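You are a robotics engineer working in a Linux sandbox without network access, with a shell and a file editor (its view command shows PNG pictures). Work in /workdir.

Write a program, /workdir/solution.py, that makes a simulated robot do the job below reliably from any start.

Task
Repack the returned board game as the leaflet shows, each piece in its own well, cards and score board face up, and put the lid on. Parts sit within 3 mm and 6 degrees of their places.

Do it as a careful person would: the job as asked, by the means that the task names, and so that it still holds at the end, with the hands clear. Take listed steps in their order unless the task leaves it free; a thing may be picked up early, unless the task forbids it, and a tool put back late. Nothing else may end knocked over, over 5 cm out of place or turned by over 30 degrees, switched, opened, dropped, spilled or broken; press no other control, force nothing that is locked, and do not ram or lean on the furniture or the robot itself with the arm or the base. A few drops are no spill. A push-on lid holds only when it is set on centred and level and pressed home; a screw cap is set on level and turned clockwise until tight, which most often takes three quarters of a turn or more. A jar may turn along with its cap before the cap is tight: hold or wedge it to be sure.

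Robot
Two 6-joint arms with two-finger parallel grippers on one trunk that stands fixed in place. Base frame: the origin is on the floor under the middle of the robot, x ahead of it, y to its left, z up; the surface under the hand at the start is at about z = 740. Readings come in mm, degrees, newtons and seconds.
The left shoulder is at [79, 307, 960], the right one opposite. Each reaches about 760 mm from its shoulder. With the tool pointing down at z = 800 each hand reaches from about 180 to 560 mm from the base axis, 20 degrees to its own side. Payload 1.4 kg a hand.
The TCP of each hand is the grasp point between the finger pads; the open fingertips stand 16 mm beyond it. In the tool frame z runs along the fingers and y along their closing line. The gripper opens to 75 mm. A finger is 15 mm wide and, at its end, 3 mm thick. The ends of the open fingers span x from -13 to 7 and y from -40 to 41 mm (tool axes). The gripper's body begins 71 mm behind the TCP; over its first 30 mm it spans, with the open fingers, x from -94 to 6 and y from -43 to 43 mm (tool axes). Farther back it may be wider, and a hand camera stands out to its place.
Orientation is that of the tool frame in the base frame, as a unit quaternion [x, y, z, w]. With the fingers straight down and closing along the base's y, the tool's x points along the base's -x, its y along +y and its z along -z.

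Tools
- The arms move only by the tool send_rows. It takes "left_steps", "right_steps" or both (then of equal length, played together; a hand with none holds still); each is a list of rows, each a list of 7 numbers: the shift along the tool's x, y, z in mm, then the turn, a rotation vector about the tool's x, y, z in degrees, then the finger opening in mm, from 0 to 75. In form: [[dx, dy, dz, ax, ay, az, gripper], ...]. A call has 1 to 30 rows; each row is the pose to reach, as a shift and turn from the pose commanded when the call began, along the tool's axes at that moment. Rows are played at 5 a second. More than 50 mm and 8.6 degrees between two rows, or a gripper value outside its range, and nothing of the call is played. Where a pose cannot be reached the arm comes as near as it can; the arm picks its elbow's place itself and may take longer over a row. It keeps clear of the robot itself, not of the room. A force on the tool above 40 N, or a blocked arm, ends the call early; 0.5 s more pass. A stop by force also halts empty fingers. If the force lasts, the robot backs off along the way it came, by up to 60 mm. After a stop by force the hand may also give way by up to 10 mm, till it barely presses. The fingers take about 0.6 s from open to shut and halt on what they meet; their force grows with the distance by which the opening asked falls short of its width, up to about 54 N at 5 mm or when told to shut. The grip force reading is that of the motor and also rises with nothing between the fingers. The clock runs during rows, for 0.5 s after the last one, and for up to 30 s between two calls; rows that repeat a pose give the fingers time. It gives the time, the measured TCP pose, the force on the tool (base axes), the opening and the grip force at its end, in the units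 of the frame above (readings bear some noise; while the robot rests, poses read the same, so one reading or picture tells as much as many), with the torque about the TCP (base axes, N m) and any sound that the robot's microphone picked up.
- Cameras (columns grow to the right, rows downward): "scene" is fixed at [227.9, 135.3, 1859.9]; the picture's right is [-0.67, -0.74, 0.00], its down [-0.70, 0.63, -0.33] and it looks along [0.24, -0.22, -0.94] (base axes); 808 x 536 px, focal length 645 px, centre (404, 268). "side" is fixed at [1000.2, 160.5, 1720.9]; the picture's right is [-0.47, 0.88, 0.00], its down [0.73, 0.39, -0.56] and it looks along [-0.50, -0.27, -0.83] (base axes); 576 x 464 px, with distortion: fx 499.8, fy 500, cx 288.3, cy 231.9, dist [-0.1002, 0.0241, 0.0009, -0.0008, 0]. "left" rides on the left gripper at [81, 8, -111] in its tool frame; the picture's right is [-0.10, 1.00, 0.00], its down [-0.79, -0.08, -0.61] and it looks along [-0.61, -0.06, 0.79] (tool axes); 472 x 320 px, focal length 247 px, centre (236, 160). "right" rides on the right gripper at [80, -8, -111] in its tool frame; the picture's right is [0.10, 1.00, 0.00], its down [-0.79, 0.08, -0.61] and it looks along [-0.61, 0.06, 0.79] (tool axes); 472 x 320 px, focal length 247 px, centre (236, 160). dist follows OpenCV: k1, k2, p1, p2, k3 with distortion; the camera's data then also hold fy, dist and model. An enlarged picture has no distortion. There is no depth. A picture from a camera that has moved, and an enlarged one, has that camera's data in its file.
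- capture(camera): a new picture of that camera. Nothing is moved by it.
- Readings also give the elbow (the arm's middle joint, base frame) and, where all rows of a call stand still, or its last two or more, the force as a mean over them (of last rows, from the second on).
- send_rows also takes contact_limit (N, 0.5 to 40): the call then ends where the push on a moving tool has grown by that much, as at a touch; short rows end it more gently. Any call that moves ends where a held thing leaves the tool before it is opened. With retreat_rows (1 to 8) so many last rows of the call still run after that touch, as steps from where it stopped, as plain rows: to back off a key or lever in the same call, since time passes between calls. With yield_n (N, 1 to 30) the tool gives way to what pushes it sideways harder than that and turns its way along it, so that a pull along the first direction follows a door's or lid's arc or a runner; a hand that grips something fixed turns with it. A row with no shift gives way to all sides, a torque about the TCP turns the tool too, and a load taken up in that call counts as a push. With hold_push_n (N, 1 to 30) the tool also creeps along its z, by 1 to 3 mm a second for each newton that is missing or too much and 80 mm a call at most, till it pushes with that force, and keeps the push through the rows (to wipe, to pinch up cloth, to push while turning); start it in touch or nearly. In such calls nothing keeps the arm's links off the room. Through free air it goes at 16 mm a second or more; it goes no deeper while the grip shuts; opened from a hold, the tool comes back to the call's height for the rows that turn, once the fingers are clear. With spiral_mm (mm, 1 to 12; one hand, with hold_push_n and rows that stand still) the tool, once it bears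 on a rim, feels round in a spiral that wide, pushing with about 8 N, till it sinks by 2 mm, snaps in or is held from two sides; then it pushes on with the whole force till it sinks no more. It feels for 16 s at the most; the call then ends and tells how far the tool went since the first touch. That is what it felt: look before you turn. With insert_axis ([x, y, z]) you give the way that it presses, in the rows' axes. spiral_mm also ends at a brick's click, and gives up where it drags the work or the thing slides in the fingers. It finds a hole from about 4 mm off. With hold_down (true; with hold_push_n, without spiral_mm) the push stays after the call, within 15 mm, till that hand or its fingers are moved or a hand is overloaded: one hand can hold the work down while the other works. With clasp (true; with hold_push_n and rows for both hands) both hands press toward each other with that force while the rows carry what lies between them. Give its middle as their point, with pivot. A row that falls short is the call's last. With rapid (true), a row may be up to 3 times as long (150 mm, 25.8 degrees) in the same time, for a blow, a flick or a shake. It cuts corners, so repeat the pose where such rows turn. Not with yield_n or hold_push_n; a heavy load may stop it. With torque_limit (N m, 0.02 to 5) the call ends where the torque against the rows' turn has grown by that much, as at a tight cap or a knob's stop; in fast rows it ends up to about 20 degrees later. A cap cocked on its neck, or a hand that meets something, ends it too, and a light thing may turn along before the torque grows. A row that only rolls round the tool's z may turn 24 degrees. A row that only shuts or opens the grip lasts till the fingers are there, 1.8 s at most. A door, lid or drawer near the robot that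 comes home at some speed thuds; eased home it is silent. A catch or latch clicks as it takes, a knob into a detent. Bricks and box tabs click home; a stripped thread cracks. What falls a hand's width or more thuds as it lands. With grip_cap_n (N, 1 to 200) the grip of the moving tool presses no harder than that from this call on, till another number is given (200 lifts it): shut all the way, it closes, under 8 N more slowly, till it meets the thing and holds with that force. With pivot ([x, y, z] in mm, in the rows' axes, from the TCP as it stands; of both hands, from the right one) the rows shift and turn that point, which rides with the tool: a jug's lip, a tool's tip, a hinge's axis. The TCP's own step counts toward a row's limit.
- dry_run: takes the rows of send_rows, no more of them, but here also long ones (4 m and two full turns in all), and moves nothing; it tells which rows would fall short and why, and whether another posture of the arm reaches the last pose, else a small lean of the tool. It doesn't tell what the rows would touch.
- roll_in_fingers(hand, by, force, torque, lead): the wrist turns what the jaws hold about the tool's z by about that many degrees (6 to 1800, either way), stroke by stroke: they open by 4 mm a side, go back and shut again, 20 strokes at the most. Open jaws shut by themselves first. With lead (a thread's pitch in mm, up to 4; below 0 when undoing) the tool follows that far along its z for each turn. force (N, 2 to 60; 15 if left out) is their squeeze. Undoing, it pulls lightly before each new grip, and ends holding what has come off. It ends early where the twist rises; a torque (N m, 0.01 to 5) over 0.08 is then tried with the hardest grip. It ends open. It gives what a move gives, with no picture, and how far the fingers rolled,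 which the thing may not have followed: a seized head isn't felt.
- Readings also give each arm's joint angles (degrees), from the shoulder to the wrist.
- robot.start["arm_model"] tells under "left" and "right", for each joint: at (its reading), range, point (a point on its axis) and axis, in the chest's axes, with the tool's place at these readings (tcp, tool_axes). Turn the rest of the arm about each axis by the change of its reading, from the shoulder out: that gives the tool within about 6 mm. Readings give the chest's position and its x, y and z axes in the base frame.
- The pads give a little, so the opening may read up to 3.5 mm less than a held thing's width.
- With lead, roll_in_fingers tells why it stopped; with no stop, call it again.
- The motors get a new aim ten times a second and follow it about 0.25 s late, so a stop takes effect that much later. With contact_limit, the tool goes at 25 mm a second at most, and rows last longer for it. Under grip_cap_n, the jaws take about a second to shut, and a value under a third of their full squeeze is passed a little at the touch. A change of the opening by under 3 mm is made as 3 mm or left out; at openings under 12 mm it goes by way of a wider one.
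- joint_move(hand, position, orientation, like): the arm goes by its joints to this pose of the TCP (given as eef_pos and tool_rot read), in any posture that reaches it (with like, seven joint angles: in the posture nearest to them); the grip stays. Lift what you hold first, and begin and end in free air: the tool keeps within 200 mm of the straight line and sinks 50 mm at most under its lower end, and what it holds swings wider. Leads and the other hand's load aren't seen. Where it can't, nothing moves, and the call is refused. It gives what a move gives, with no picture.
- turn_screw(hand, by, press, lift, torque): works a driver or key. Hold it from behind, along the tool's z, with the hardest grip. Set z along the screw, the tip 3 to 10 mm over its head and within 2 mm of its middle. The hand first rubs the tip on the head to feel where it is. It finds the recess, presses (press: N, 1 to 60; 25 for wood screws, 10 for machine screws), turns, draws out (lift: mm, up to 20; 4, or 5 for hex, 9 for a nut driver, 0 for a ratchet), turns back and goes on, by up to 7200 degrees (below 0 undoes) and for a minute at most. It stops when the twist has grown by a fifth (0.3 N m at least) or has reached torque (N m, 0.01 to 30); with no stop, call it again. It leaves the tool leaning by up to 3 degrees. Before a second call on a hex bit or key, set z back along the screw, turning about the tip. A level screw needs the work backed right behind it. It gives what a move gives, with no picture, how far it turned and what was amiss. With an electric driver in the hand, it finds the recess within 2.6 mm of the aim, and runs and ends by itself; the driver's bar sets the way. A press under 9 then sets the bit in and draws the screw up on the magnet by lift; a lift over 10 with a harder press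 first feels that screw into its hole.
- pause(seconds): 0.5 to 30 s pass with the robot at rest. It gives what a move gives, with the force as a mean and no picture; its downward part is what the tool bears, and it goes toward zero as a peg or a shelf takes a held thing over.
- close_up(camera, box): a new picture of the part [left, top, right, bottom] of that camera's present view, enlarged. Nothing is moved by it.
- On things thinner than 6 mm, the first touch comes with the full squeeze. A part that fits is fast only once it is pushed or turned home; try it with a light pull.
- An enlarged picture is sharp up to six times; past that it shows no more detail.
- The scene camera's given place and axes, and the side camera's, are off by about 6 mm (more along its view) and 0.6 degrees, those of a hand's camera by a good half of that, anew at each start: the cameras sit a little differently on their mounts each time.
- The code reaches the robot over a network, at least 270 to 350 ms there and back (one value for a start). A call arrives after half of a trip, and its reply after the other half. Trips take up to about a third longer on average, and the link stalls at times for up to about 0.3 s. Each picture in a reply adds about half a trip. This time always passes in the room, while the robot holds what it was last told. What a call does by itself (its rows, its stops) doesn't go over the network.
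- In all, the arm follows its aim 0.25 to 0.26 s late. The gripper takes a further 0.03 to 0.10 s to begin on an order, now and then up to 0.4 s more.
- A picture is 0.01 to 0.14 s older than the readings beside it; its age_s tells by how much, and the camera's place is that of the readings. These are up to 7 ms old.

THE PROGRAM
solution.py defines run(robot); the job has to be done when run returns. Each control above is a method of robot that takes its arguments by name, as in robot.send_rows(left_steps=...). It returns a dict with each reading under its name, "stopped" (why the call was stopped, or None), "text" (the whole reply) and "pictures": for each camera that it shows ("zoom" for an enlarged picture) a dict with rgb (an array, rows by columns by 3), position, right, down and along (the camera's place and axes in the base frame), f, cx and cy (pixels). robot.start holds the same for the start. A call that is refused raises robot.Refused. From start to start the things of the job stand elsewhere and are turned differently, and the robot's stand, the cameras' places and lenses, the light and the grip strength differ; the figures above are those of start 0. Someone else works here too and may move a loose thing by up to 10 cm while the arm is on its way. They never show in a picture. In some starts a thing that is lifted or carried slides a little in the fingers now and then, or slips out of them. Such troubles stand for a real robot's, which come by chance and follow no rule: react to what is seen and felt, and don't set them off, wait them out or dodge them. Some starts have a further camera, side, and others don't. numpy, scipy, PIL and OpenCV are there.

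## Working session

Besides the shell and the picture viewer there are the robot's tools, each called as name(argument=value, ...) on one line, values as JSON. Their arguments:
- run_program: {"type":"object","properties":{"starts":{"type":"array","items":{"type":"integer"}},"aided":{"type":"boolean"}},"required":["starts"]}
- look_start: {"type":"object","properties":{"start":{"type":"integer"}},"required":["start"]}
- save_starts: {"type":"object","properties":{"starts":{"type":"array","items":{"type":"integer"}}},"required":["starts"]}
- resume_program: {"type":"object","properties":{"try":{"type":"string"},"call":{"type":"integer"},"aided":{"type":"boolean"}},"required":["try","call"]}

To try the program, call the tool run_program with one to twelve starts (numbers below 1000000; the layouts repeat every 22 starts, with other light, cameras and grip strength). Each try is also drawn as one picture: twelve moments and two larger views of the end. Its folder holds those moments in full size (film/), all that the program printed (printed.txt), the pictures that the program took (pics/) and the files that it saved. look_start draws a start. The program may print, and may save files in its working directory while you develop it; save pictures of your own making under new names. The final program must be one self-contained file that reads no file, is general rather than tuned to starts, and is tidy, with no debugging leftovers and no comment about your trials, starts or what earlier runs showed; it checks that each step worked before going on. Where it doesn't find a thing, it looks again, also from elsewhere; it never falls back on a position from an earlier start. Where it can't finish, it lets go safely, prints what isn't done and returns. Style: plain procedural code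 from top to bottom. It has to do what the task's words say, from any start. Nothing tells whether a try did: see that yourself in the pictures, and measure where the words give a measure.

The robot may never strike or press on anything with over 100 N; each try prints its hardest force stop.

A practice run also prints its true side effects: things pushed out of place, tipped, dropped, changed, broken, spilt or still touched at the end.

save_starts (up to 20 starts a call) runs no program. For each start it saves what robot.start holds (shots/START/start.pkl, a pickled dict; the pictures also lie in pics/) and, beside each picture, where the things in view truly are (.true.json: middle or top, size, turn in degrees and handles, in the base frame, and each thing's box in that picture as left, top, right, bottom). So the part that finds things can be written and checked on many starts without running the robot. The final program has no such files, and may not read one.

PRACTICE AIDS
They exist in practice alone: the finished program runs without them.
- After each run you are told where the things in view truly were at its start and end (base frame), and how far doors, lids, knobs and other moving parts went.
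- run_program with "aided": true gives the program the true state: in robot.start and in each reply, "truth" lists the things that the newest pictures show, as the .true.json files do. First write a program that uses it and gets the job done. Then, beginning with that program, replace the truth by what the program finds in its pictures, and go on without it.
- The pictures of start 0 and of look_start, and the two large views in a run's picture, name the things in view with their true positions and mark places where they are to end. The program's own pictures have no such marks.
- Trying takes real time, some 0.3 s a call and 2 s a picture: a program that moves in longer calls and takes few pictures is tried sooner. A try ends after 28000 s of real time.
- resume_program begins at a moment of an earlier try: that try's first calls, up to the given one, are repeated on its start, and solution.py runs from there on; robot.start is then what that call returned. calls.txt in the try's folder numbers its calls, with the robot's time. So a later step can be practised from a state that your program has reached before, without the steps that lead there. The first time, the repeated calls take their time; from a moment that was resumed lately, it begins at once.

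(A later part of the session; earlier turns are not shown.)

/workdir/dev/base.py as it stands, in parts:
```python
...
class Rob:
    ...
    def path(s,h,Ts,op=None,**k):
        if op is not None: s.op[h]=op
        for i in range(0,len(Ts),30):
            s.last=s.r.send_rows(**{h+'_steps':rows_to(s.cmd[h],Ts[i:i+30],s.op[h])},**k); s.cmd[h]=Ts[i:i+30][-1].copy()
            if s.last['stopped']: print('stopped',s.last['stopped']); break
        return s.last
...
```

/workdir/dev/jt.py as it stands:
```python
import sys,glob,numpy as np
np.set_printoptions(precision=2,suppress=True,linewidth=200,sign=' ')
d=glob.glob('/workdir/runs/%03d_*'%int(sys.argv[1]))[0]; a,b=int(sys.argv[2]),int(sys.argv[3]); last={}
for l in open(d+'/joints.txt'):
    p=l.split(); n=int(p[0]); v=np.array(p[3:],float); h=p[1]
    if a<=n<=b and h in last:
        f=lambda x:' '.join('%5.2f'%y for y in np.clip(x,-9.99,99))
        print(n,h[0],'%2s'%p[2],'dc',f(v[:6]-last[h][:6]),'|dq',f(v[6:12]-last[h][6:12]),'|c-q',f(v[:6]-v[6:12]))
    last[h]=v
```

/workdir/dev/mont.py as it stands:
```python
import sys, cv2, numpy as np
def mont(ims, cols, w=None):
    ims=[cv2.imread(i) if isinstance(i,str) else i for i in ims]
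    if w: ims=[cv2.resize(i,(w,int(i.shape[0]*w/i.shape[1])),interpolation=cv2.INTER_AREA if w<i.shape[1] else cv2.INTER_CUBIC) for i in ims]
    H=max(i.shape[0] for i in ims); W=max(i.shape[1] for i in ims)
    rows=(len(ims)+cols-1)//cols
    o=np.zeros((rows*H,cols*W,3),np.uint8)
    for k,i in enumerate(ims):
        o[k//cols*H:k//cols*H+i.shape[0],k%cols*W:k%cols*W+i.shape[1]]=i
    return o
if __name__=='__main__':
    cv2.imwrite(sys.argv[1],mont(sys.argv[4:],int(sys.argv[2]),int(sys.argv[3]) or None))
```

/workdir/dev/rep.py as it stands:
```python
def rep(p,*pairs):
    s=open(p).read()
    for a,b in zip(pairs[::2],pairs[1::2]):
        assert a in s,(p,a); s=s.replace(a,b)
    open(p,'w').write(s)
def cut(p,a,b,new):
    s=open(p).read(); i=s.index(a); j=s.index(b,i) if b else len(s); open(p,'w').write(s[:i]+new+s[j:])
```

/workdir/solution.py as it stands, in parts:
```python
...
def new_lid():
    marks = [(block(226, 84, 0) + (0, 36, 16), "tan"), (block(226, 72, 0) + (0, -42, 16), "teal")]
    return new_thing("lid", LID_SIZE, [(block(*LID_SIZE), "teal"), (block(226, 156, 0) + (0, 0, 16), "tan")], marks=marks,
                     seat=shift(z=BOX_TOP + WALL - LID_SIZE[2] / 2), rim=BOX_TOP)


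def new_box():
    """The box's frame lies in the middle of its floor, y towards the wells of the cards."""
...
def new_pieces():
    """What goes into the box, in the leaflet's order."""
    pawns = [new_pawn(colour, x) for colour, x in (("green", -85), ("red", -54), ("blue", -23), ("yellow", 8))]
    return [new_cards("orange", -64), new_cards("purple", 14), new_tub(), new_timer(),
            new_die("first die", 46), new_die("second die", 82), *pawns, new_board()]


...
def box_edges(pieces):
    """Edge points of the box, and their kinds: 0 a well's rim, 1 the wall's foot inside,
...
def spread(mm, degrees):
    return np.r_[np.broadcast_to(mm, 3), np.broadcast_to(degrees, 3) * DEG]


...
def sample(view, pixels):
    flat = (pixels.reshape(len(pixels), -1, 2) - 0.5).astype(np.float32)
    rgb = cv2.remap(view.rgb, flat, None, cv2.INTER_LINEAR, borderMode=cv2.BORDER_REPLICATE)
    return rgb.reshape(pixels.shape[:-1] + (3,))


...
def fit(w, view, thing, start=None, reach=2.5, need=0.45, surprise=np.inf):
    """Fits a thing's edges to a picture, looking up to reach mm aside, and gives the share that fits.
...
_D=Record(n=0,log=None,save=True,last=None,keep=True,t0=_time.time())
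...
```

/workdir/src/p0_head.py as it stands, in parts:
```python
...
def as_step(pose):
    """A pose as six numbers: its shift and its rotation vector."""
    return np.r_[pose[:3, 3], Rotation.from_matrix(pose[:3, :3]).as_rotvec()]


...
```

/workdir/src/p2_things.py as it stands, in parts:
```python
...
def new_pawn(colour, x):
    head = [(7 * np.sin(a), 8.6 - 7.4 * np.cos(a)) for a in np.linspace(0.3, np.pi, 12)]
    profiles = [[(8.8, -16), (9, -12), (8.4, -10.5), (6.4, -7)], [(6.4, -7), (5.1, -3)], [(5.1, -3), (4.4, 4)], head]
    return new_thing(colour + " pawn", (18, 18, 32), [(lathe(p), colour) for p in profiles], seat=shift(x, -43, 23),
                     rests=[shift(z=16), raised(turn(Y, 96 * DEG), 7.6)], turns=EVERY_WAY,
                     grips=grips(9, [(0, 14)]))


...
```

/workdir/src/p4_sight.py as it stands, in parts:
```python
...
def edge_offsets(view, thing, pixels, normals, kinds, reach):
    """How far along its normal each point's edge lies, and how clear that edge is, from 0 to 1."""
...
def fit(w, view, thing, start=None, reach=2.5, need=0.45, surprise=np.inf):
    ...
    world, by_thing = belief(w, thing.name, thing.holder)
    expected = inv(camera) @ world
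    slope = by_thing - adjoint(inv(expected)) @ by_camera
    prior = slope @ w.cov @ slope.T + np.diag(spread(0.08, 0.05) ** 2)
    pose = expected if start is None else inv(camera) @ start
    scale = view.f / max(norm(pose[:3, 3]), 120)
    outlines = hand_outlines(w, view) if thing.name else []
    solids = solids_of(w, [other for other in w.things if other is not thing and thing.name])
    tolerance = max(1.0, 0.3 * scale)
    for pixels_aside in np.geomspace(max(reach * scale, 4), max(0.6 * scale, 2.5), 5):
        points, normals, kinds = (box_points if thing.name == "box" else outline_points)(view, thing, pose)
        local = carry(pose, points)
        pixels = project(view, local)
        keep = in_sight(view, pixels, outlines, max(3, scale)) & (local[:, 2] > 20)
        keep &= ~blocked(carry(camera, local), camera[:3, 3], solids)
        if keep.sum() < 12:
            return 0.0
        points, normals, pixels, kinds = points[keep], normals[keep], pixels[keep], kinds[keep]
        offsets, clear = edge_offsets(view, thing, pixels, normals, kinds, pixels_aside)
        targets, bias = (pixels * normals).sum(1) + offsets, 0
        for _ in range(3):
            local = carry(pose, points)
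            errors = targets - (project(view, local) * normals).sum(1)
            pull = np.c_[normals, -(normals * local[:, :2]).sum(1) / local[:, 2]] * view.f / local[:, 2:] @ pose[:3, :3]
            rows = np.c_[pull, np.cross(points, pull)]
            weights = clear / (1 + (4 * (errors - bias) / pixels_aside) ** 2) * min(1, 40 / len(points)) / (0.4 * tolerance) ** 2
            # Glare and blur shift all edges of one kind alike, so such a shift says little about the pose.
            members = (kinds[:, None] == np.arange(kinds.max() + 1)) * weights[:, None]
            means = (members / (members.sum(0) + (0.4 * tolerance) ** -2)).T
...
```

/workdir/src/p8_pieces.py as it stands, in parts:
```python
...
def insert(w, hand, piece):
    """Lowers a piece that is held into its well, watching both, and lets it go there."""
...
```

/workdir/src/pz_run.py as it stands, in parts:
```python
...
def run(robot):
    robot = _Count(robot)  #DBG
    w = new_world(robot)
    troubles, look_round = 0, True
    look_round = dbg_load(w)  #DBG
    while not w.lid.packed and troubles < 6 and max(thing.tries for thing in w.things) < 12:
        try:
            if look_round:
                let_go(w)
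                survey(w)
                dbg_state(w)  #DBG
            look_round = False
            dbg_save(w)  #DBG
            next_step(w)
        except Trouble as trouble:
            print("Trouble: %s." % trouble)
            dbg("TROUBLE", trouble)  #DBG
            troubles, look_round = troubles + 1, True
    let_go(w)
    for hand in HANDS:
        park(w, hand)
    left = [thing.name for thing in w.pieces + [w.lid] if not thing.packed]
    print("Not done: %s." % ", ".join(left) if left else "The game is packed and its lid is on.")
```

```bash
cd /workdir; cat src/p9_box.py; cat dev/dbg.py; cat dev/build.py; cat dev/log.sh
```

```text
# ---------------------------------------------------------------- pulling the box within reach

WORK_PLACES = [(x, y) for x in (310, 340) for y in (0, 40, -40, 80, -80)]
# In which parts of its way a thing is shifted along x, shifted along y, and turned.
TIMINGS = [((0, 1), (0, 1), (0, 1)), ((0, 0.6), (0.4, 1), (0, 1)), ((0, 0.5), (0, 0.5), (0.5, 1)),
           ((0.5, 1), (0.5, 1), (0, 0.5)), ((0, 0.7), (0, 0.7), (0.3, 1)), ((0, 1), (0, 1), (0.5, 0.95))]


def work_yaw(w):
    """The box is turned as the lid lies, so that the lid need not be."""
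    if w.work_yaw is None:
        w.work_yaw = np.round(yaw_of(pose_of(w, w.lid)) / (90 * DEG)) * 90 * DEG
    return w.work_yaw


def box_is_placed(w):
    pose, slack = pose_of(w, w.box), 25 if any(piece.packed for piece in w.pieces) else 10
    return (abs(pose[0, 3] - 325) < 15 + slack and abs(pose[1, 3]) < 80 + slack
            and abs(wrapped(yaw_of(pose) - work_yaw(w))) < 0.6 * slack * DEG)


def ground_way(start, place, spin, timing):
    shares = ramp(np.linspace(0, 1, 50)[:, None], *np.transpose(timing))
    way = turn(Z, spin * shares[:, 2]) @ shift(*-start[:3, 3]) @ start
    way[:, :3, 3] = start[:3, 3] + np.r_[place - start[:2, 3], 0] * shares
    return way


def is_hit(thing, way, solids, margin):
    """Whether a thing that is dragged along a way comes nearer to solids than the margin, and than it is."""
    gap = clearance(way, footprint(thing), solids)
    return gap.min() < min(margin, gap[0] - 1)


def box_ways(w):
    """Ways of the box to a work place, each with its cost and the pieces that stand in it."""
    start = pose_of(w, w.box)
    spin = wrapped(work_yaw(w) - yaw_of(start))
    fixed = solids_of(w, [w.lid]) + [w.leaflet]
    options = []
    for spin in [spin] + [spin - np.copysign(2 * np.pi, spin)] * int(abs(spin) > 110 * DEG):
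        for x, y in WORK_PLACES:
            for timing in TIMINGS:
                way = ground_way(start, np.array([x, y]), spin, timing)
                blockers = [piece for piece in w.pieces
                            if not piece.packed and is_hit(w.box, way, solids_of(w, [piece]), 13)]
                cost = 3 * len(blockers) + 20 * is_hit(w.box, way, fixed, 8) + abs(spin) / 2
                options.append((cost + (x - 310) / 30 + (y / 60) ** 2 + 0.1 * TIMINGS.index(timing), way, blockers))
    return possible(options)


def dragging_plan(w, thing, way, grips, opening):
    """The hand and the grip that take a thing farthest along a way, and how many of its poses they reach."""
    options = []
    for hand in HANDS:
        costs = strain(w, hand, way @ np.array(grips)[:, None])
        for grip, cost in zip(grips, costs):
            reached = int(np.argmin(np.r_[np.isfinite(cost), False]))
            if reached:
                options += [(cost[:end].max() + 2 * (1 + grip[2, 2]) + 8 * (1 - end / len(way)), hand, grip, end)
                            for end in {reached, reached * 4 // 5, reached // 2} if end > len(way) / 8]
    held = [thing] + [piece for piece in w.pieces if piece.packed and thing is w.box]
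    others, balls = obstacles(w, held), hand_points(opening)
    for _, hand, grip, end in possible(options)[:150]:
        tools = way[:end] @ grip
        ways = approach(tools[[0, -1]], REACH_IN)
        if (np.isfinite(strain(w, hand, ways)).all() and clearance(ways[0], balls, solids_of(w, held)).min() > -0.5
                and clearance(np.concatenate([tools, *ways]), balls, others).min() > 6):
            return hand, grip, end
    return None


def drag_box(w, way, hand, grip):
    take_over(w, hand)
    w.arms[hand].opening = 20.0
    travel(w, hand, approach(way[0] @ grip, [90])[0])
    locate(w, hand, w.box)
    for distance in (22, 0):
        goal = approach(pose_of(w, w.box) @ grip, [distance])[0]
        close_in(w, hand, shift(*PAD), goal @ shift(*PAD), 1.5, 2, pace=8)
        if distance:
            see(w, hand, w.box)
    set_fingers(w, hand, 0, 3, grip_cap_n=45)
    tools = [tool_pose(w, hand)]
    for pose in way[:0:-4][::-1]:
        tools += between(tools[-1], pose @ grip, 10, 4)
    suppose(w, w.box, way[-1], flat_spread(8, 5))
    lead(w, {hand: tools[1:]}, 2)
    close_in(w, hand, inv(grip), way[-1], (5, 5, 50), (90, 90, 2), 2)
    moved = tool_pose(w, hand) @ inv(grip)
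    suppose(w, w.box, on_table(*moved[:2, 3], yaw_of(moved)), flat_spread(6, 4))
    follow_box(w)
    set_fingers(w, hand, 20, 2)
    slide(w, hand, approach(tool_pose(w, hand), [75])[0], 10)
    locate(w, hand, w.box)
    follow_box(w)


def place_box(w):
    """Takes the box one step towards a place that both hands reach well."""
    for cost, way, blockers in box_ways(w)[:25]:
        dbg("BOX", round(cost, 1), way[-1][:2, 3], [b.name for b in blockers])  #DBG
        if blockers:
            swept = [(raised(pose, 20), w.box.size / 2 + 8) for pose in way[::-5]]
            for piece in blockers:
                if set_aside(w, piece, ways_in(w, piece, way[-1]), swept):
                    return
            return make_room(w, blockers[0], swept)
        plan = dragging_plan(w, w.box, way, [grip for grip, _ in w.box.grips], 20)
        if plan:
            hand, grip, end = plan
            dbg("DRAG", hand, end, grip[:3, 3], np.degrees(np.arccos(-grip[2, 2])).round())  #DBG
            return drag_box(w, way[:end], hand, grip)
    make_room(w, w.box)


# ---------------------------------------------------------------- the lid

SQUEEZE = 15.0
LID_HALF_HEIGHT = LID_SIZE[2] / 2


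def clasp_tip(hand):
    """The outer edge of the inner fingertip, with which a wide open hand bears on the lid's side."""
    return np.array([1, -40.4 * HANDS[hand], 16])


def clasp_grip(w, hand, tilt, gap):
    """The tool's pose in the lid's frame, with its fingertip a gap away from the lid's side."""
    side = HANDS[hand]
    across = turn(Z, 90 * DEG - work_yaw(w))
    half = np.abs(across[:2, 0]) @ LID_SIZE[:2] / 2
    return (across @ shift(side * (half + gap), 0, 8) @ turn(Y, 10 * DEG * side) @ turn(Z, -90 * DEG)
            @ turn(Y, -tilt * DEG) @ DOWN @ shift(*-clasp_tip(hand)))


def clasp_plan(w, lid):
    """The cost of lifting the lid from a pose onto the box between both hands, and each hand's tilt."""
    seat = pose_of(w, w.box) @ w.lid.seat
    poses = np.array([lid, raised(lid, 90), raised(seat, 70), seat])
    total, tilts = 0, {}
    for hand in HANDS:
        options = []
        for tilt in (12, 0, 22):
            tools = np.concatenate([poses @ clasp_grip(w, hand, tilt, gap) for gap in (18, -SQUEEZE)])
            cost = strain(w, hand, tools).max() + 0.02 * abs(tilt - 12)
            if np.isfinite(cost) and clearance(tools[:2], hand_points(75), solids_of(w, [w.box]) + [w.leaflet]).min() > 8:
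                options.append((cost, tilt))
        cost, tilts[hand] = min(options, default=(np.inf, 0))
        total += cost
    return total, tilts


def top_grips(reaches=(0, 30)):
    """Tool poses in the lid's frame with both open fingertips on its top."""
    return [turn(Z, yaw) @ shift(-reach, 0, LID_HALF_HEIGHT) @ turn(Y, -tilt * DEG) @ DOWN @ shift(-FINGER_FRONT, 0, -16)
            for yaw in around(16) for reach in reaches for tilt in (10 + reach / 3, 25 + reach / 3, 38 + reach / 3)]


def pull_lid(w):
    """Slides the lid, by its top, to where both hands can lift it."""
    start = pose_of(w, w.lid)
    spin = wrapped(work_yaw(w) - yaw_of(start))
    fixed = solids_of(w, [w.box]) + [w.leaflet]
    options = []
    for x in range(340, 581, 30):
        for y in range(-260, 261, 40):
            ways = [ground_way(start, np.array([x, y]), spin, timing) for timing in TIMINGS[:2]]
            cost = clasp_plan(w, ways[0][-1])[0] + norm((x, y) - start[:2, 3]) / 300
            options += [(cost, way) for way in ways if np.isfinite(cost) and not is_hit(w.lid, way, fixed, 16)][:1]
    for cost, way in possible(options)[:8]:
        plan = dragging_plan(w, w.lid, way, top_grips(), 75)
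        if plan:
            break
    else:
        raise Trouble("no hand can pull the lid within reach")
    hand, grip, end = plan
    dbg("PULL", round(cost, 1), hand, end, way[-1][:2, 3], np.degrees(np.arccos(-grip[2, 2])).round())  #DBG
    take_over(w, hand)
    w.arms[hand].opening = 75.0
    travel(w, hand, approach(start @ grip, REACH_IN)[-1])
    locate(w, hand, w.lid)
    close_in(w, hand, np.eye(4), raised(pose_of(w, w.lid) @ grip, 3), 3, 2, pace=8)
    tools = [tool_pose(w, hand)]
    for pose in [pose_of(w, w.lid), *way[end - 1:6:-7][::-1]]:
        tools += between(tools[-1], raised(pose @ grip, -14), 5 if len(tools) == 1 else 8, 3)
    w.lid.found = False
    lead(w, {hand: tools[1:]}, 3)
    moved = tool_pose(w, hand) @ inv(grip)
    suppose(w, w.lid, on_table(*moved[:2, 3], yaw_of(moved)) @ w.lid.rests[0], flat_spread(15, 8))
    slide(w, hand, approach(tool_pose(w, hand), [75])[0], 10)
    park(w, hand)
    w.lid.found = find_again(w, view_of(w, "scene", w.lid, 50), w.lid, 45)


def pair_pose(w):
    """A frame between the two fingertips that clasp the lid."""
    left, right = (tool_pose(w, hand) @ shift(*clasp_tip(hand)) for hand in HANDS)
    across = (left - right)[:3, 3]
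    ahead = np.cross(across, (left + right)[:3, 2])
    axes = np.stack([across, ahead, np.cross(across, ahead)], 1)
    pose = shift(*(left + right)[:3, 3] / 2)
    pose[:3, :3] = axes / norm(axes, axis=0)
    return pose


def move_lid(w, goal, pace, degrees=(0.4, 0.4, 0.12)):
    """Carries the clasped lid to a pose."""
    start, held = pose_of(w, w.lid), inv(pair_pose(w)) @ pose_of(w, w.lid)
    way = between(start, correction(start, goal, degrees) @ start, pace, 1.5)
    lead(w, {hand: [pose @ inv(start) @ tool_pose(w, hand) for pose in way] for hand in HANDS}, 2, True)
    suppose(w, w.lid, pair_pose(w) @ held, spread(0.6 + 0.03 * norm((goal - start)[:3, 3]), 0.3 + 0.03 * len(way)))


def see_lid(w):
    """Looks at the lid and the box with all cameras, and gives the lid's shift and turn from its seat."""
    seen = 0
    for camera in ("left", "right", "scene"):
        view = take_view(w, camera) if camera in HANDS else view_of(w, camera, w.lid, 15)
        fit(w, view, w.box, reach=3, need=0.6)
        seen += fit(w, view, w.lid, reach=4, need=0.55) >= 0.55
    if seen < 2:
        raise Trouble("the lid is not where it should be")
    off = as_step(inv(pose_of(w, w.box) @ w.lid.seat) @ pose_of(w, w.lid)) / spread(1, 1)
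    dbg("LID", off, [w.arms[h].force for h in HANDS])  #DBG
    return off


def clasp_lid(w, tilts):
    for hand in HANDS:
        w.arms[hand].opening = 75.0
        rise(w, hand)
        travel(w, hand, raised(pose_of(w, w.lid) @ clasp_grip(w, hand, tilts[hand], 18), 75))
        locate(w, hand, w.lid)
    for hand in HANDS:
        tip = shift(*clasp_tip(hand))
        for gap, height in ((14, 12), (6, 0)):
            goal = raised(pose_of(w, w.lid) @ clasp_grip(w, hand, tilts[hand], gap), height)
            close_in(w, hand, tip, goal @ tip, 1.5, 1, pace=8)
            if height:
                see(w, hand, w.lid)
    lead(w, {hand: [pose_of(w, w.lid) @ clasp_grip(w, hand, tilts[hand], gap) for gap in np.linspace(5, -SQUEEZE, 10)]
             for hand in HANDS}, 2)
    w.clasped = True
    loosen(w, w.lid, flat_spread(3, 1))
    see_lid(w)


def unclasp_lid(w):
    """Moves the hands apart and up."""
    outward = pair_pose(w)[:3, 0]
    w.clasped = False
    for move in (lambda side: shift(*outward * side * 14), lambda side: shift(z=70)):
        lead(w, {hand: between(tool_pose(w, hand), move(side) @ tool_pose(w, hand), 4, 2) for hand, side in HANDS.items()})


def lift_lid_on(w, tilts):
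    def above_rim(height):
        return raised(pose_of(w, w.box) @ w.lid.seat, 2 * LID_HALF_HEIGHT - WALL + height)

    for hand in HANDS:
        park(w, hand)
    see(w, "scene", w.box, 20)
    clasp_lid(w, tilts)
    lying = pose_of(w, w.lid)
    for _ in range(2):
        move_lid(w, raised(lying, TABLE + CARRY_HEIGHT + 10 + LID_HALF_HEIGHT - lying[2, 3]), 6)
    see_lid(w)
    move_lid(w, above_rim(24), 8)
    move_lid(w, above_rim(9), 4)
    rim = 2 * LID_HALF_HEIGHT - WALL
    for _ in range(6):
        for _ in range(6):
            off = see_lid(w)
            if np.abs(off[:2]).max() + 2 * abs(off[5]) < 0.7 and off[2] < rim + 5 and np.abs(off[3:5]).max() < 0.8:
                break
            move_lid(w, above_rim(3), 2)
        for height in (0, -3, -7):
            move_lid(w, above_rim(height), 1.5)
        off = see_lid(w)
        if off[2] < rim - 3 and np.abs(off[3:5]).max() < 2:
            break
        move_lid(w, raised(pose_of(w, w.lid), 12), 3)
    else:
        raise Trouble("the lid does not go over the box")
    for height in (-15, -23, -rim):
        move_lid(w, above_rim(height), 2, 1.5)
    see_lid(w)  #DBG
    unclasp_lid(w)
    suppose(w, w.lid, pose_of(w, w.lid), spread((1, 1, 5), 1.5))


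def press_lid(w):
    """Presses the lid home with two fingertips, and looks whether it is."""
    lid = pose_of(w, w.lid)
    plans = [(*best_way(w, hand, approach(lid @ np.array(top_grips([0])), REACH_IN), 75, [], obstacles(w, w.things)), hand)
             for hand in HANDS]
    _, k, hand = min(plans)
    grip = top_grips([0])[k]
    take_over(w, hand)
    travel(w, hand, approach(lid @ grip, REACH_IN)[-1])
    see(w, hand, w.lid)
    close_in(w, hand, np.eye(4), raised(pose_of(w, w.lid) @ grip, 2), 2, 2, pace=8)
    tool = tool_pose(w, hand)
    lead(w, {hand: between(tool, raised(pose_of(w, w.box) @ w.lid.seat @ grip, -25), 3, 2)}, 4)
    dbg("PRESS", w.arms[hand].force, (tool - tool_pose(w, hand))[:3, 3])  #DBG
    slide(w, hand, approach(tool, REACH_IN)[-1], 8)
    suppose(w, w.lid, pose_of(w, w.box) @ w.lid.seat, spread((1, 1, 4), 1.5))
    off = see_lid(w)
    w.lid.packed = abs(off[2]) < 2.5 and np.abs(off[3:]).max() < 1.2


def close_box(w):
    """Takes the lid one step towards its place on the box."""
    cost, tilts = clasp_plan(w, pose_of(w, w.lid))
    dbg("CLASP", round(cost, 1), tilts, pose_of(w, w.lid)[:3, 3], yaw_of(pose_of(w, w.lid)) / DEG)  #DBG
    if cost > 1 + w.lid.tries / 2:
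        return pull_lid(w)
    lift_lid_on(w, tilts)
    press_lid(w)
import os as _os, pickle as _pickle, time as _time
_D=Record(n=0,log=None,save=True,last=None,keep=True,t0=_time.time())
np.set_printoptions(precision=2,suppress=True,linewidth=200)
def dbg(*a):
    if _D.log is None: _D.log=open('log.txt','w') if _D.save else open('/dev/null','w')
    print(*a,*(['t=%.0f/%.0f'%(getattr(_D,'clock',0),_time.time()-_D.t0)] if a and str(a[0]).isupper() else []),file=_D.log,flush=True)
def dbg_fit(w,view,thing,L):
    _D.n+=1; _D.last=L
    st=as_step(inv(L['expected'])@L['pose']); R=L['world'][:3,:3]
    dbg('  fit',_D.n,view.camera,thing.name,'f%d n%d share %.2f'%(view.f,len(L['points']),L['share']),'step',R@st[:3],R@st[3:]/DEG,'chi %.1f'%np.sqrt(st@inv(L['prior'])@st),'' if L['share']>=L['need'] else 'REJECT')
    im=np.clip(view.rgb[...,::-1],0,255).astype(np.uint8).copy()
    for u,e,c in zip(project(view,carry(L['pose'],L['points'])),L['errors'],L['clear']):
        cv2.circle(im,(int(u[0]*4-2),int(u[1]*4-2)),3,(0,255,0) if abs(e)<L['tolerance'] and c>.3 else (255,0,255),-1,cv2.LINE_AA,2)
    cv2.putText(im,'%d %s %.2f'%(_D.n,thing.name,L['share']),(4,16),0,.55,(255,255,255),1,cv2.LINE_AA)
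    _D.im=im
    if _D.save:
        _os.makedirs('dbg',exist_ok=True); cv2.imwrite('dbg/%04d.jpg'%_D.n,im,[1,85])
        if _D.keep: _pickle.dump(dict(view=Record(**{**view.__dict__,'rgb':np.round(view.rgb).astype(np.uint8)}),name=thing.name,pose=L['pose'],expected=L['expected'],prior=L['prior'],outlines=L['outlines'],camera=L['camera'],solids=L['solids'],share=L['share'],held=thing.holder,width={h:a.width for h,a in w.arms.items()},mount=w.value.get(view.camera)),open('dbg/%04d.pkl'%_D.n,'wb'))
def dbg_play(w,paths,reply):
    for h in paths:
        e=as_step(inv(w.arms[h].command)@read_pose(reply,h))
        bad=reply['stopped'] or [k for k in reply if 'out of reach' in k]
        if bad or norm(reply[h+'_wrist_force'])>14: dbg('  play',h,'t=%.0f'%reply['clock'],'err',w.arms[h].command[:3,:3]@e[:3],'F',reply[h+'_wrist_force'],bad or '')
    _D.clock=reply['clock']
    if _D.save:
        with open('joints.txt','a') as f:
            for h in paths: print(_D.calls,h,len(paths[h]),*np.round(commanded_joints(w,h)/DEG,3),*np.round(w.arms[h].joints/DEG,3),*reply[h+'_wrist_force'],*np.round(tool_pose(w,h)[:3,3],2),file=f)
def dbg_state(w):
    for h in HANDS: dbg(h,'off',w.value[h+' offset']/DEG,'base',as_step(shift(*-shoulder(h))@w.value[h+' base'])/spread(1,1),'mount',w.value[h][:3,3],'given',w.arms[h].mount[:3,3])
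    for t in w.things: dbg('   ',t.name,t.found and (pose_of(w,t)[:3,3],round(yaw_of(pose_of(w,t))/DEG,1),round(pose_of(w,t)[2,2],2)),'packed' if t.packed else '')
    dbg('leaflet',w.leaflet and (w.leaflet[0][:3,3],yaw_of(w.leaflet[0])/DEG,w.leaflet[1]))

_D.resume=None
class _Count:
    def __init__(s,robot):
        s._r=robot; s._n=0; s.start=robot.start; s.Refused=robot.Refused
        if _D.resume: s._n=_D.resume[1]; s.start=_pickle.load(open(_D.resume[0]+'/state/start.pkl','rb'))
        _os.makedirs('state',exist_ok=True); _pickle.dump({k:v for k,v in s.start.items()},open('state/start.pkl','wb'))
    def __getattr__(s,k):
        f=getattr(s._r,k)
        def g(**kw):
            s._n+=1; _D.calls=s._n
            r=f(**kw)
            for key in r:
                if 'sound' in key or 'heard' in key: dbg('  sound',key,r[key])
            return r
        return g
_STATIC=('lines','parts','marks','solids','rests','turns','grips','seat','rim','size','edges','kinds','round')
def dbg_save(w):
    d={k:v for k,v in w.__dict__.items() if k not in ('robot','box','lid','pieces','things')}
    th=[{k:v for k,v in t.__dict__.items() if k not in _STATIC} for t in w.things]
    _pickle.dump((d,th),open('state/%04d.pkl'%w.robot._n,'wb')); dbg('== state',w.robot._n)
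def dbg_load(w):
    if not _D.resume: return True
    d,th=_pickle.load(open('%s/state/%04d.pkl'%_D.resume,'rb')); w.__dict__.update(d)
    for t,x in zip(w.things,th): t.__dict__.update(x)
    for a in w.arms.values(): a.__dict__.setdefault('extra',np.zeros(6))
    return False
import sys,glob,re
final='final' in sys.argv
src=''.join(open(f).read() for f in sorted(glob.glob('/workdir/src/p*.py')))
if final: src=''.join(l for l in src.splitlines(True) if '#DBG' not in l)
else: src+='\n\n'+open('/workdir/dev/dbg.py').read()
src=src.rstrip()+'\n'
for a in sys.argv[1:]:
    if a.endswith('.py'): src+='\n\n'+open(a).read()
for a in sys.argv[1:]:
    if re.fullmatch(r'\d+:\d+',a):
        r,n=map(int,a.split(':')); d=glob.glob('/workdir/runs/%03d_*'%r)[0]; src+='_D.resume=(%r,%d)\n'%(d,n); print(d)
open('/workdir/solution.py','w').write(src)
print(len(src.splitlines()),'lines')
# usage: log.sh run [grep -v pattern]
f=$(ls -d /workdir/runs/$(printf %03d $1)_*)/log.txt
sed -n '/^leaflet\|^== state/,$p' $f | grep -v '^search\|^    [a-z]\|^left off\|^right off\|^leaflet' | grep -v "${2:-@@@}" | sed 's/  */ /g; s/\[ /[/g; s/ \]/]/g' | cut -c1-150
```

```bash
cd /workdir; d=runs/027_start0; python dev/mont.py v/a.png 3 472 $d/dbg/0213.jpg $d/dbg/0214.jpg $d/dbg/0215.jpg $d/dbg/0216.jpg $d/dbg/0217.jpg $d/dbg/0218.jpg; sed -n '384,412p' $d/calls.txt | cut -c1-150; python dev/jt.py 27 398 412
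```

```text
384 649.9 s close_up
385 651.5 s send_rows
386 657.8 s send_rows
387 658.8 s joint_move
388 665.7 s send_rows
389 667.4 s send_rows
390 667.7 s capture
391 668.3 s close_up
392 671.2 s send_rows
393 671.6 s close_up
394 673.9 s send_rows
395 674.3 s close_up
396 676.9 s send_rows
397 678.6 s send_rows
398 679.9 s send_rows
399 680.2 s close_up
400 686.9 s send_rows
401 687.3 s close_up
402 687.8 s close_up
403 690.1 s send_rows
404 690.5 s capture
405 691.0 s close_up
406 693.4 s send_rows
407 694.9 s send_rows
408 701.2 s send_rows
409 702.2 s joint_move
410 702.6 s capture
411 707.9 s send_rows
412 708.3 s capture
398 l  2 dc -0.01 -2.14 -5.29  7.51 -0.04  0.03 |dq -0.01 -2.24 -5.31  6.82 -0.02 -0.01 |c-q -0.01 -0.26 -0.34  1.36 -0.05  0.03
400 l 28 dc 28.57 -1.09  2.14 -0.61  0.79 99.00 |dq 28.59 -1.63  2.17  0.55  0.37 99.00 |c-q -0.03  0.28 -0.36  0.21  0.38  0.33
403 l  6 dc  0.23  2.05  4.22 -6.36 -0.38  0.22 |dq  0.18  2.11  3.62 -5.58 -0.08  0.29 |c-q  0.01  0.23  0.23 -0.57  0.08  0.26
406 l  3 dc  0.00  0.00  0.00  0.00  0.00  0.00 |dq -0.05 -0.14  0.18 -0.15 -0.03 -0.15 |c-q  0.06  0.37  0.06 -0.42  0.11  0.41
407 l  3 dc -0.36 -2.57 -6.72  9.40 -0.06 -0.67 |dq -0.22 -2.09 -6.00  7.62 -0.04 -0.06 |c-q -0.08 -0.12 -0.67  1.36  0.10 -0.19
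408 l 27 dc -9.99 -9.99 47.90 10.89  0.06 -9.99 |dq -9.99 -9.99 47.20 11.63  0.53 -9.99 |c-q  0.10 -0.20  0.03  0.63 -0.37 -0.49
411 l 19 dc 71.21 14.89 -9.99 -9.99 -4.96 -9.99 |dq 71.05 14.53 -9.99 -9.79 -4.99 -9.99 |c-q  0.27  0.16 -0.09 -0.28 -0.34 -0.18
```

View /workdir/v/a.png

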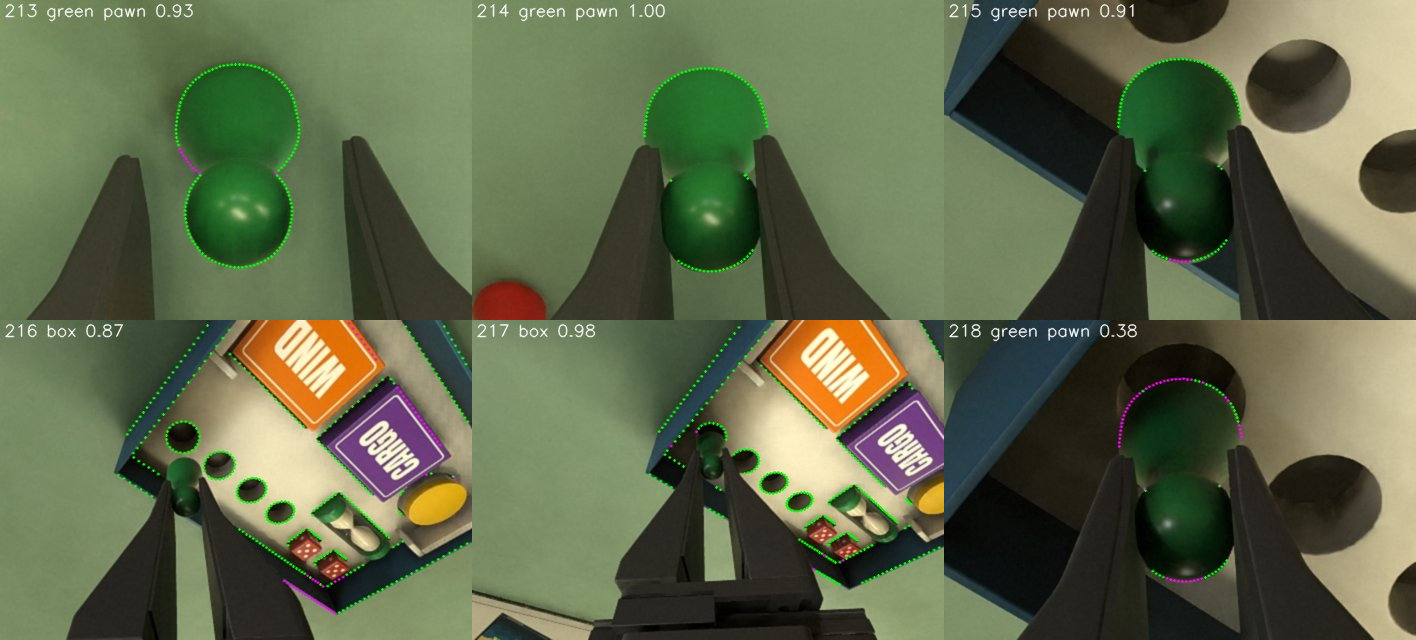

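```bash
cd /workdir; ls dev; cat dev/o9.py | head -40
```

```text
__pycache__
base.py
boxviews.pkl
build.py
dbg.py
exp_clasp.py
exp_fric.py
f.sh
fake.py
fit1.pkl
fr.py
fr2.py
fr3.py
geo1.py
h18.py
jt.py
kin0.py
kin1.pkl
lay.py
layouts.pkl
log.sh
mont.py
o1.py
o2.py
o3.py
o4.py
o5.py
o6.py
o7.py
o8.py
o9.py
plot.py
rep.py
run_a.py
run_b.py
t1.py
t2.py
t3.py
t4.py
t5.py
t6.py
tab.py
truecam.pkl
truecam.py
vis0.py
import sys; sys.path[:0]=['/workdir','/workdir/dev']
import o8; from o8 import *
o8.spread=lambda a,b: spread(a,b) if a==1 else spread(1.5,.02)
R='runs/017_start11/dbg/00%d.pkl'
def fing(p,d):
    h=d['view'].camera; o=d['width'][h]+p[4]
    def piece(sl,side): return np.array([(x,side*(o/2+y),z) for z,f,b,t in sl for x in (b,f) for y in (0,t)])
    tip=[(16,p[0],-4.5,p[1]),(0,7,p[2],p[3]),(-12,7,p[5],p[6]),(-39,7,-60,17)]
    return new_thing(None,(40,40,40),[(piece(tip[:3],s),'dark') for s in (1,-1)]+[(piece(tip[2:],s),None) for s in (1,-1)])
ims=[]
for ks in ((39,40,41),(43,44,45)):
    ds=[load(R%k) for k in ks]
    for d in ds: d['pose']=ds[-1]['pose']
    p,a,T=fitmodel(ds,fing,[5,2,-20,4.3,0,-32,6.3],np.array([2,1,2,1,.5,2,1]),3,True); ims+=a[1:]; print(inv(T[0])[:3,3],inv(ds[0]['pose'])[:3,3])
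cv2.imwrite('v/a.png',mont([cv2.resize(i[20:180],None,fx=1.5,fy=1.5) for i in ims],2))
```

```bash
cd /workdir; cat > dev/refit.py <<'E'
import sys,pickle,glob; sys.path[:0]=['/workdir','/workdir/dev']
import solution as S; from solution import *
S._D.save=False
def things():
    b=new_box(); P=new_pieces(); b.edges,b.kinds=box_edges(P); return {t.name:t for t in [b,new_lid()]+P}
TH=things()
def load(run,n):
    d=pickle.load(open(glob.glob('/workdir/runs/%03d_*'%run)[0]+'/dbg/%04d.pkl'%n,'rb')) if isinstance(run,int) else pickle.load(open(run+'/dbg/%04d.pkl'%n,'rb'))
    d['view'].rgb=d['view'].rgb.astype(np.float32); return d
def refit(d,reach=2.5):
    t=TH[d['name']]
    S.camera_belief=lambda w,c:(d['camera'],np.zeros((6,6)))
    S.belief=lambda w,n,h:(d['camera']@d['expected'],np.eye(6))
    S.hand_outlines=lambda w,v:d['outlines']; S.solids_of=lambda w,x:d['solids']
    w=Record(cov=d['prior']-np.diag(spread(.08,.05)**2),things=[],arms={},value={})
    s=S.fit(w,d['view'],t,reach=reach,need=2)
    return s,S._D.last,S._D.im
E
cat > dev/r1.py <<'E'
from refit import *
d=load(27,218); s,L,im=refit(d); print(s,L['tolerance'])
for k in range(0,len(L['errors']),3): print(L['kinds'][k],L['pixels'][k].round(),round(L['errors'][k],1),round(L['clear'][k],2),sample(d['view'],(L['pixels'][k]+np.array([-3,3])[:,None]*L['normals'][k])[None])[0].round().ravel())
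print(d['view'].tint,d['view'].level)
E
cd dev; python r1.py
```

```text
0.38961038961038963 2.169869768466662
0 [277. 165.] -0.9 0.0 [90. 91. 61. 61. 58. 41.]
0 [176. 123.] 0.5 0.0 [39. 41. 22. 33. 30. 20.]
0 [177. 111.] -0.7 0.0 [27. 29. 14. 33. 30. 17.]
0 [179.  99.] -0.6 0.06 [22. 21. 10. 47. 41. 27.]
0 [184.  88.] -0.9 0.0 [17. 19.  7. 42. 36. 21.]
0 [191.  79.] 0.2 0.0 [16. 19.  7. 32. 27. 13.]
0 [199.  71.] -1.2 0.33 [13. 18.  7. 23. 18.  9.]
0 [210.  65.] -2.9 0.06 [14. 18.  6. 19. 16.  7.]
0 [221.  61.] 0.6 0.0 [17. 22.  9. 18. 15.  6.]
0 [232.  59.] 0.3 0.19 [19. 23. 10. 13. 11.  5.]
0 [244.  59.] 0.1 0.24 [24. 30. 15. 13. 12.  5.]
0 [256.  62.] -0.1 0.4 [26. 33. 18. 18. 15.  7.]
0 [267.  66.] 0.1 0.61 [34. 42. 23. 13. 11.  5.]
0 [276.  72.] 0.4 0.65 [42. 48. 27.  8.  7.  3.]
0 [285.  81.] 0.1 0.26 [52. 57. 33. 35. 30. 16.]
0 [291.  91.] 0.1 0.44 [58. 66. 39. 34. 31. 16.]
0 [295. 102.] -0.0 0.31 [57. 67. 39. 69. 63. 46.]
0 [297. 113.] -1.9 0.0 [ 75.  83.  52. 103.  94.  66.]
3 [281. 244.] -0.4 1.0 [  6.  16.   5. 132. 128. 102.]
3 [272. 252.] 0.1 1.0 [14. 25. 13. 88. 87. 70.]
3 [262. 257.] 0.3 0.81 [22. 32. 17. 83. 80. 64.]
3 [250. 261.] -1.9 0.06 [38. 42. 25. 76. 76. 60.]
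3 [239. 262.] -1.7 0.05 [41. 45. 26. 74. 73. 59.]
3 [227. 260.] -1.2 0.09 [35. 39. 22. 70. 69. 54.]
3 [216. 255.] 0.3 1.0 [ 8. 20.  6. 63. 63. 51.]
3 [202. 171.] 0.8 1.0 [12. 35. 15. 64. 66. 43.]
[-0.14 -0.31] 146.44768
```

```bash
cd /workdir; cat > dev/r2.py <<'E'
from refit import *
import os
out=[]
for run in (27,):
    dd=glob.glob('/workdir/runs/%03d_*'%run)[0]
    for f in sorted(glob.glob(dd+'/dbg/*.pkl')):
        n=int(f[-8:-4]); d=load(dd,n)
        if d['name'] is None or n<50 or n>221: continue
        s,L,im=refit(d)
        e=as_step(inv(d['pose'])@L['pose'])
        out.append((n,d['name'],d['share'],s,norm(e[:3])))
import collections
by=collections.defaultdict(list)
for n,name,a,b,e in out: by[name].append((a,b,e))
for k,v in by.items():
    v=np.array(v); print(k,len(v),'old',v[:,0].mean().round(2),v[:,0].min().round(2),'new',v[:,1].mean().round(2),v[:,1].min().round(2),'d',np.median(v[:,2]).round(2),v[:,2].max().round(2))
E
python - <<'E'
import sys; sys.path.insert(0,'/workdir/dev')
from rep import *
rep('/workdir/src/p4_sight.py',
'''        offsets, clear = edge_offsets(view, thing, pixels, normals, kinds, pixels_aside)
        targets, bias = (pixels * normals).sum(1) + offsets, 0
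''','''        offsets, clear = edge_offsets(view, thing, pixels, normals * stride, kinds, pixels_aside / stride)
        targets, bias = (pixels * normals).sum(1) + offsets * stride, 0
''',
'''    tolerance = max(1.0, 0.3 * scale)
''','''    tolerance, stride = max(1.0, 0.3 * scale), max(1.0, scale / 4)
''')
E
python dev/build.py; cd dev; python r2.py; python r1.py | head -1
```

```text
2092 lines
first die 13 old 0.94 0.86 new 0.95 0.91 d 0.03 1.11
box 70 old 0.93 0.79 new 0.93 0.79 d 0.0 0.05
orange cards 16 old 0.9 0.69 new 0.9 0.65 d 0.01 0.1
purple cards 10 old 0.96 0.89 new 0.91 0.48 d 0.0 3.78
tub 11 old 0.82 0.61 new 0.83 0.65 d 0.0 0.06
timer 16 old 0.82 0.66 new 0.83 0.66 d 0.01 0.04
second die 27 old 0.93 0.74 new 0.95 0.82 d 0.03 0.72
green pawn 8 old 0.73 0.35 new 0.88 0.71 d 0.06 0.7
0.7142857142857143 2.169869768466662
```

```bash
cd /workdir; sed -i 's/seat=shift(x, -43, 23)/seat=shift(x, -43, 21)/' src/p2_things.py; sed -i 's/troubles < 6/troubles < 2/' src/pz_run.py; python dev/build.py 27:384
```

```text
/workdir/runs/027_start0
2093 lines
```

resume_program(try="runs/027_start0", call=384)

```text
start 0: the program ran to its end; ended at 1086 s after 275 calls; force stops 0; side effects: none; picture: runs/028_start0/film.png
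truly, at the start (base frame, mm): blue game box middle [520.0, -90.0, 764.0], turned -90.0 degrees; game pawn middle [540.0, 180.0, 756.0], turned 149.0 degrees; game pawn middle [454.0, 135.0, 756.0], turned -132.0 degrees; game pawn middle [630.0, 105.0, 756.0], turned -15.0 degrees; game pawn middle [590.0, 267.0, 756.0], turned -69.0 degrees; game die middle [345.0, -62.0, 749.0], turned 5.0 degrees; game die middle [477.0, -233.0, 749.0], turned -30.0 degrees; sand timer middle [536.0, 254.0, 775.0], turned -60.0 degrees; token tub middle [538.0, 127.0, 753.0], turned 75.0 degrees; card pack middle [653.0, -49.0, 749.0], turned 141.0 degrees; card pack middle [455.0, 295.0, 749.0], turned 108.0 degrees; score board middle [288.0, -284.0, 746.0], turned -58.0 degrees; picture lid middle [549.0, -427.0, 756.0], turned 106.0 degrees
truly, at the end (base frame, mm): blue game box middle [314.0, -7.0, 764.0], turned 91.0 degrees; game pawn middle [359.0, -90.0, 761.0], turned 118.0 degrees; game pawn middle [359.0, -59.0, 761.0], turned 109.0 degrees; game pawn middle [358.0, -29.0, 761.0], turned 46.0 degrees; game pawn middle [358.0, 2.0, 761.0], turned -55.0 degrees; game die middle [363.0, 40.0, 762.0], turned 91.0 degrees; game die middle [362.0, 77.0, 762.0], turned 93.0 degrees; sand timer middle [329.0, 57.0, 761.0], turned -179.0 degrees; token tub middle [280.0, 72.0, 759.0], turned -73.0 degrees; card pack middle [283.0, -72.0, 763.0], turned -88.0 degrees; card pack middle [282.0, 8.0, 763.0], turned -89.0 degrees; score board middle [282.0, -8.0, 778.0], turned 91.0 degrees; picture lid middle [320.0, -10.0, 803.0], turned 90.0 degrees
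Trouble: the lid is not where it should be.
Trouble: the lid is not where it was.
Not done: lid.
```

```bash
cd /workdir; sh dev/log.sh 28 ' fit \| again\| width\|== state'
```

```text
PACK green pawn 0.0 left 0.0 t=0/233
 grip error [-0.12 -0.64 -0.32 -0.91 0.9 0.5]
 look [-1.25 0.22 -0.48] [0.23 -1.33 2.14] [4.6 -7.3 -2.]
 look [-1.26 -0.01 -0.47] [-0.22 -1.65 2.75] [0. 0.6 -2.1]
 look [-1.41 0.01 -0.38] [-0.16 -1.55 3.2] [4.4 -6.3 -1.3]
 look [-1.19 -0.16 -0.31] [0.57 -0.07 -5.41] [1.3 -0.5 0.6]
 look [-1.67 -1.47 -0.32] [1.27 0.03 -13.42] [-6.7 9.4 6.7]
SEAT green pawn True [0.45 1.61 0.29] [-0.46 0.16 0.] t=712/264
PACK red pawn 0.0 left 0.0 t=712/264
 grip error [0.68 -0.22 -0.72 -0.21 -0.54 -0.68]
 look [-1.15 2.44 0.11] [1.51 -0.38 2.07] [-6. 9.6 1.3]
 look [0.15 -1.34 0.1] [2.34 -0.86 4.24] [-6.6 8.3 0.3]
 look [0.06 -1.97 0.23] [-0.27 -0.15 2.59] [-2.8 3.5 -1.6]
 look [-0.66 -0.47 0.37] [1.26 -1.28 -4.72] [-5.3 8.5 0.]
 look [-0.67 -0.18 0.44] [1.03 -0.62 -15.19] [3.4 -5.1 7.]
SEAT red pawn True [0.08 0.43 -0.07] [0.45 -0.2 0.] t=766/291
PACK blue pawn inf None None t=766/291
STAGE blue pawn 1.1 left [410. 200. 756.] t=766/292
 play left t=777 err [-2.1 0.4 0.96] F [-13.7, 3.9, 1.8] 
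 grip error [-0.4 -0.07 0.46 -0.49 -0.06 -0.49]
 play left t=785 err [2.42 -0.79 -1.66] F [13.5, -3.9, -2.6] 
 touch 8.567004472844815 6.822660428270524 [-2.5 1.1 9.7]
PACK blue pawn 0.0 left 0.0 t=801/306
 grip error [-0.02 -0.16 -0.64 0.53 0.59 0.15]
 look [-0.21 0.15 -0.73] [1.39 0.49 1.61] [1.6 -1.3 -2.4]
 look [-0.1 0.12 -0.7] [0.93 0.14 1.08] [6.1 -4.8 -2.5]
 look [-0.24 -0.11 -0.68] [-0.65 -0.86 2.93] [6.3 -4. -2.5]
 look [-0.35 -0.07 -0.69] [-0.94 -0.85 -4.8] [0.2 0.1 2.3]
 look [-0.27 0.19 -0.61] [-0.55 -0.4 -15.24] [4.6 -3. 6.7]
SEAT blue pawn True [0.33 -0.53 0.3] [0.39 -0.16 0.] t=851/330
PACK yellow pawn 0.7 left 10.0 t=851/330
 grip error [0.33 1.3 -0.46 0.02 0.61 0.08]
 look [0.27 1.06 -0.87] [1.51 0.19 1.63] [5.2 -6.7 -3.1]
 look [0.19 0.43 -0.86] [1.02 -0.12 2.46] [1.6 -2.3 -1.9]
 look [-0.03 2.16 -0.87] [1.26 -0.06 0.82] [6. -7.7 -2.]
 look [0.28 0.37 -1.28] [2.01 -0.13 -4.83] [-0.1 -1.7 1.2]
 look [0.37 -0.15 -1.21] [0.74 -0.96 -13.75] [5.7 -7. 2.2]
SEAT yellow pawn True [-0.95 -0.32 -0.01] [0.07 -0.03 0.] t=910/358
PACK score board 0.0 right 0.0 t=910/358
 grip error [-1.38 0.22 -0.86 -1.03 -0.32 -0.04]
 look [-0.09 -1.46 0.29] [-1.35 0.07 0.79] [1.1 3.5 -3.]
 look [-0.14 -1.56 0.07] [-0.19 -0.51 2.41] [-3.2 -6. 0.3]
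 look [-0.08 -1.36 0.02] [-0.83 0.28 -4.93] [0.5 -0.4 3.9]
 look [-0.11 -1.51 -0.23] [0.2 0.27 -13.11] [-3.9 -4.7 2.9]
SEAT score board True [-0.65 -0.16 -0.55] [-0.11 -0.36 -0.13] t=967/383
CLASP inf {'left': 0, 'right': 0} [546.56 -427.14 756.02] 106.1711769571188 t=967/383
PULL 1.4 right 50 [490. -140.] 10.0 t=967/384
 play right t=986 err [-3.59 -20.16 10.6] F [3.5, -5.5, 19.2] 
 play right t=990 err [-2.18 -20.68 13.54] F [-1.0, -6.9, 23.3] 
CLASP 0.4 {'left': 12, 'right': 12} [487.4 -155.75 756.04] 93.93047098127825 t=999/395
LID [-157.18 -171.44 -18.8 -0.06 -0.23 2.8] [array([-7.4, 9.9, 6.4]), array([6.2, -7.8, 2.4])] t=1028/407
 play left t=1035 err [-2.91 12.61 0.3] F [-11.1, 11.3, -1.4] 
LID [-159.03 -171.15 54.46 0.31 -1.2 2.42] [array([-11.1, 11.3, -1.4]), array([8.1, -3.8, -1.5])] t=1035/411
LID [1.21 0.25 38.9 1.01 -0.46 0.69] [array([1.6, 4.1, 2.4]), array([-5. , -4.2, 0.5])] t=1047/416
LID [0.57 1.11 31.37 -0.29 1.03 -0.] [array([1.9, 2.2, 1.4]), array([5.8, -2.7, -1.3])] t=1051/419
TROUBLE the lid is not where it should be t=1054/422
CLASP inf {'left': 12, 'right': 0} [625.48 589.61 756.] 179.6489020596145 t=1071/428
PULL 1.9 left 50 [490. 140.] 35.0 t=1071/429
TROUBLE the lid is not where it was t=1080/432
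```

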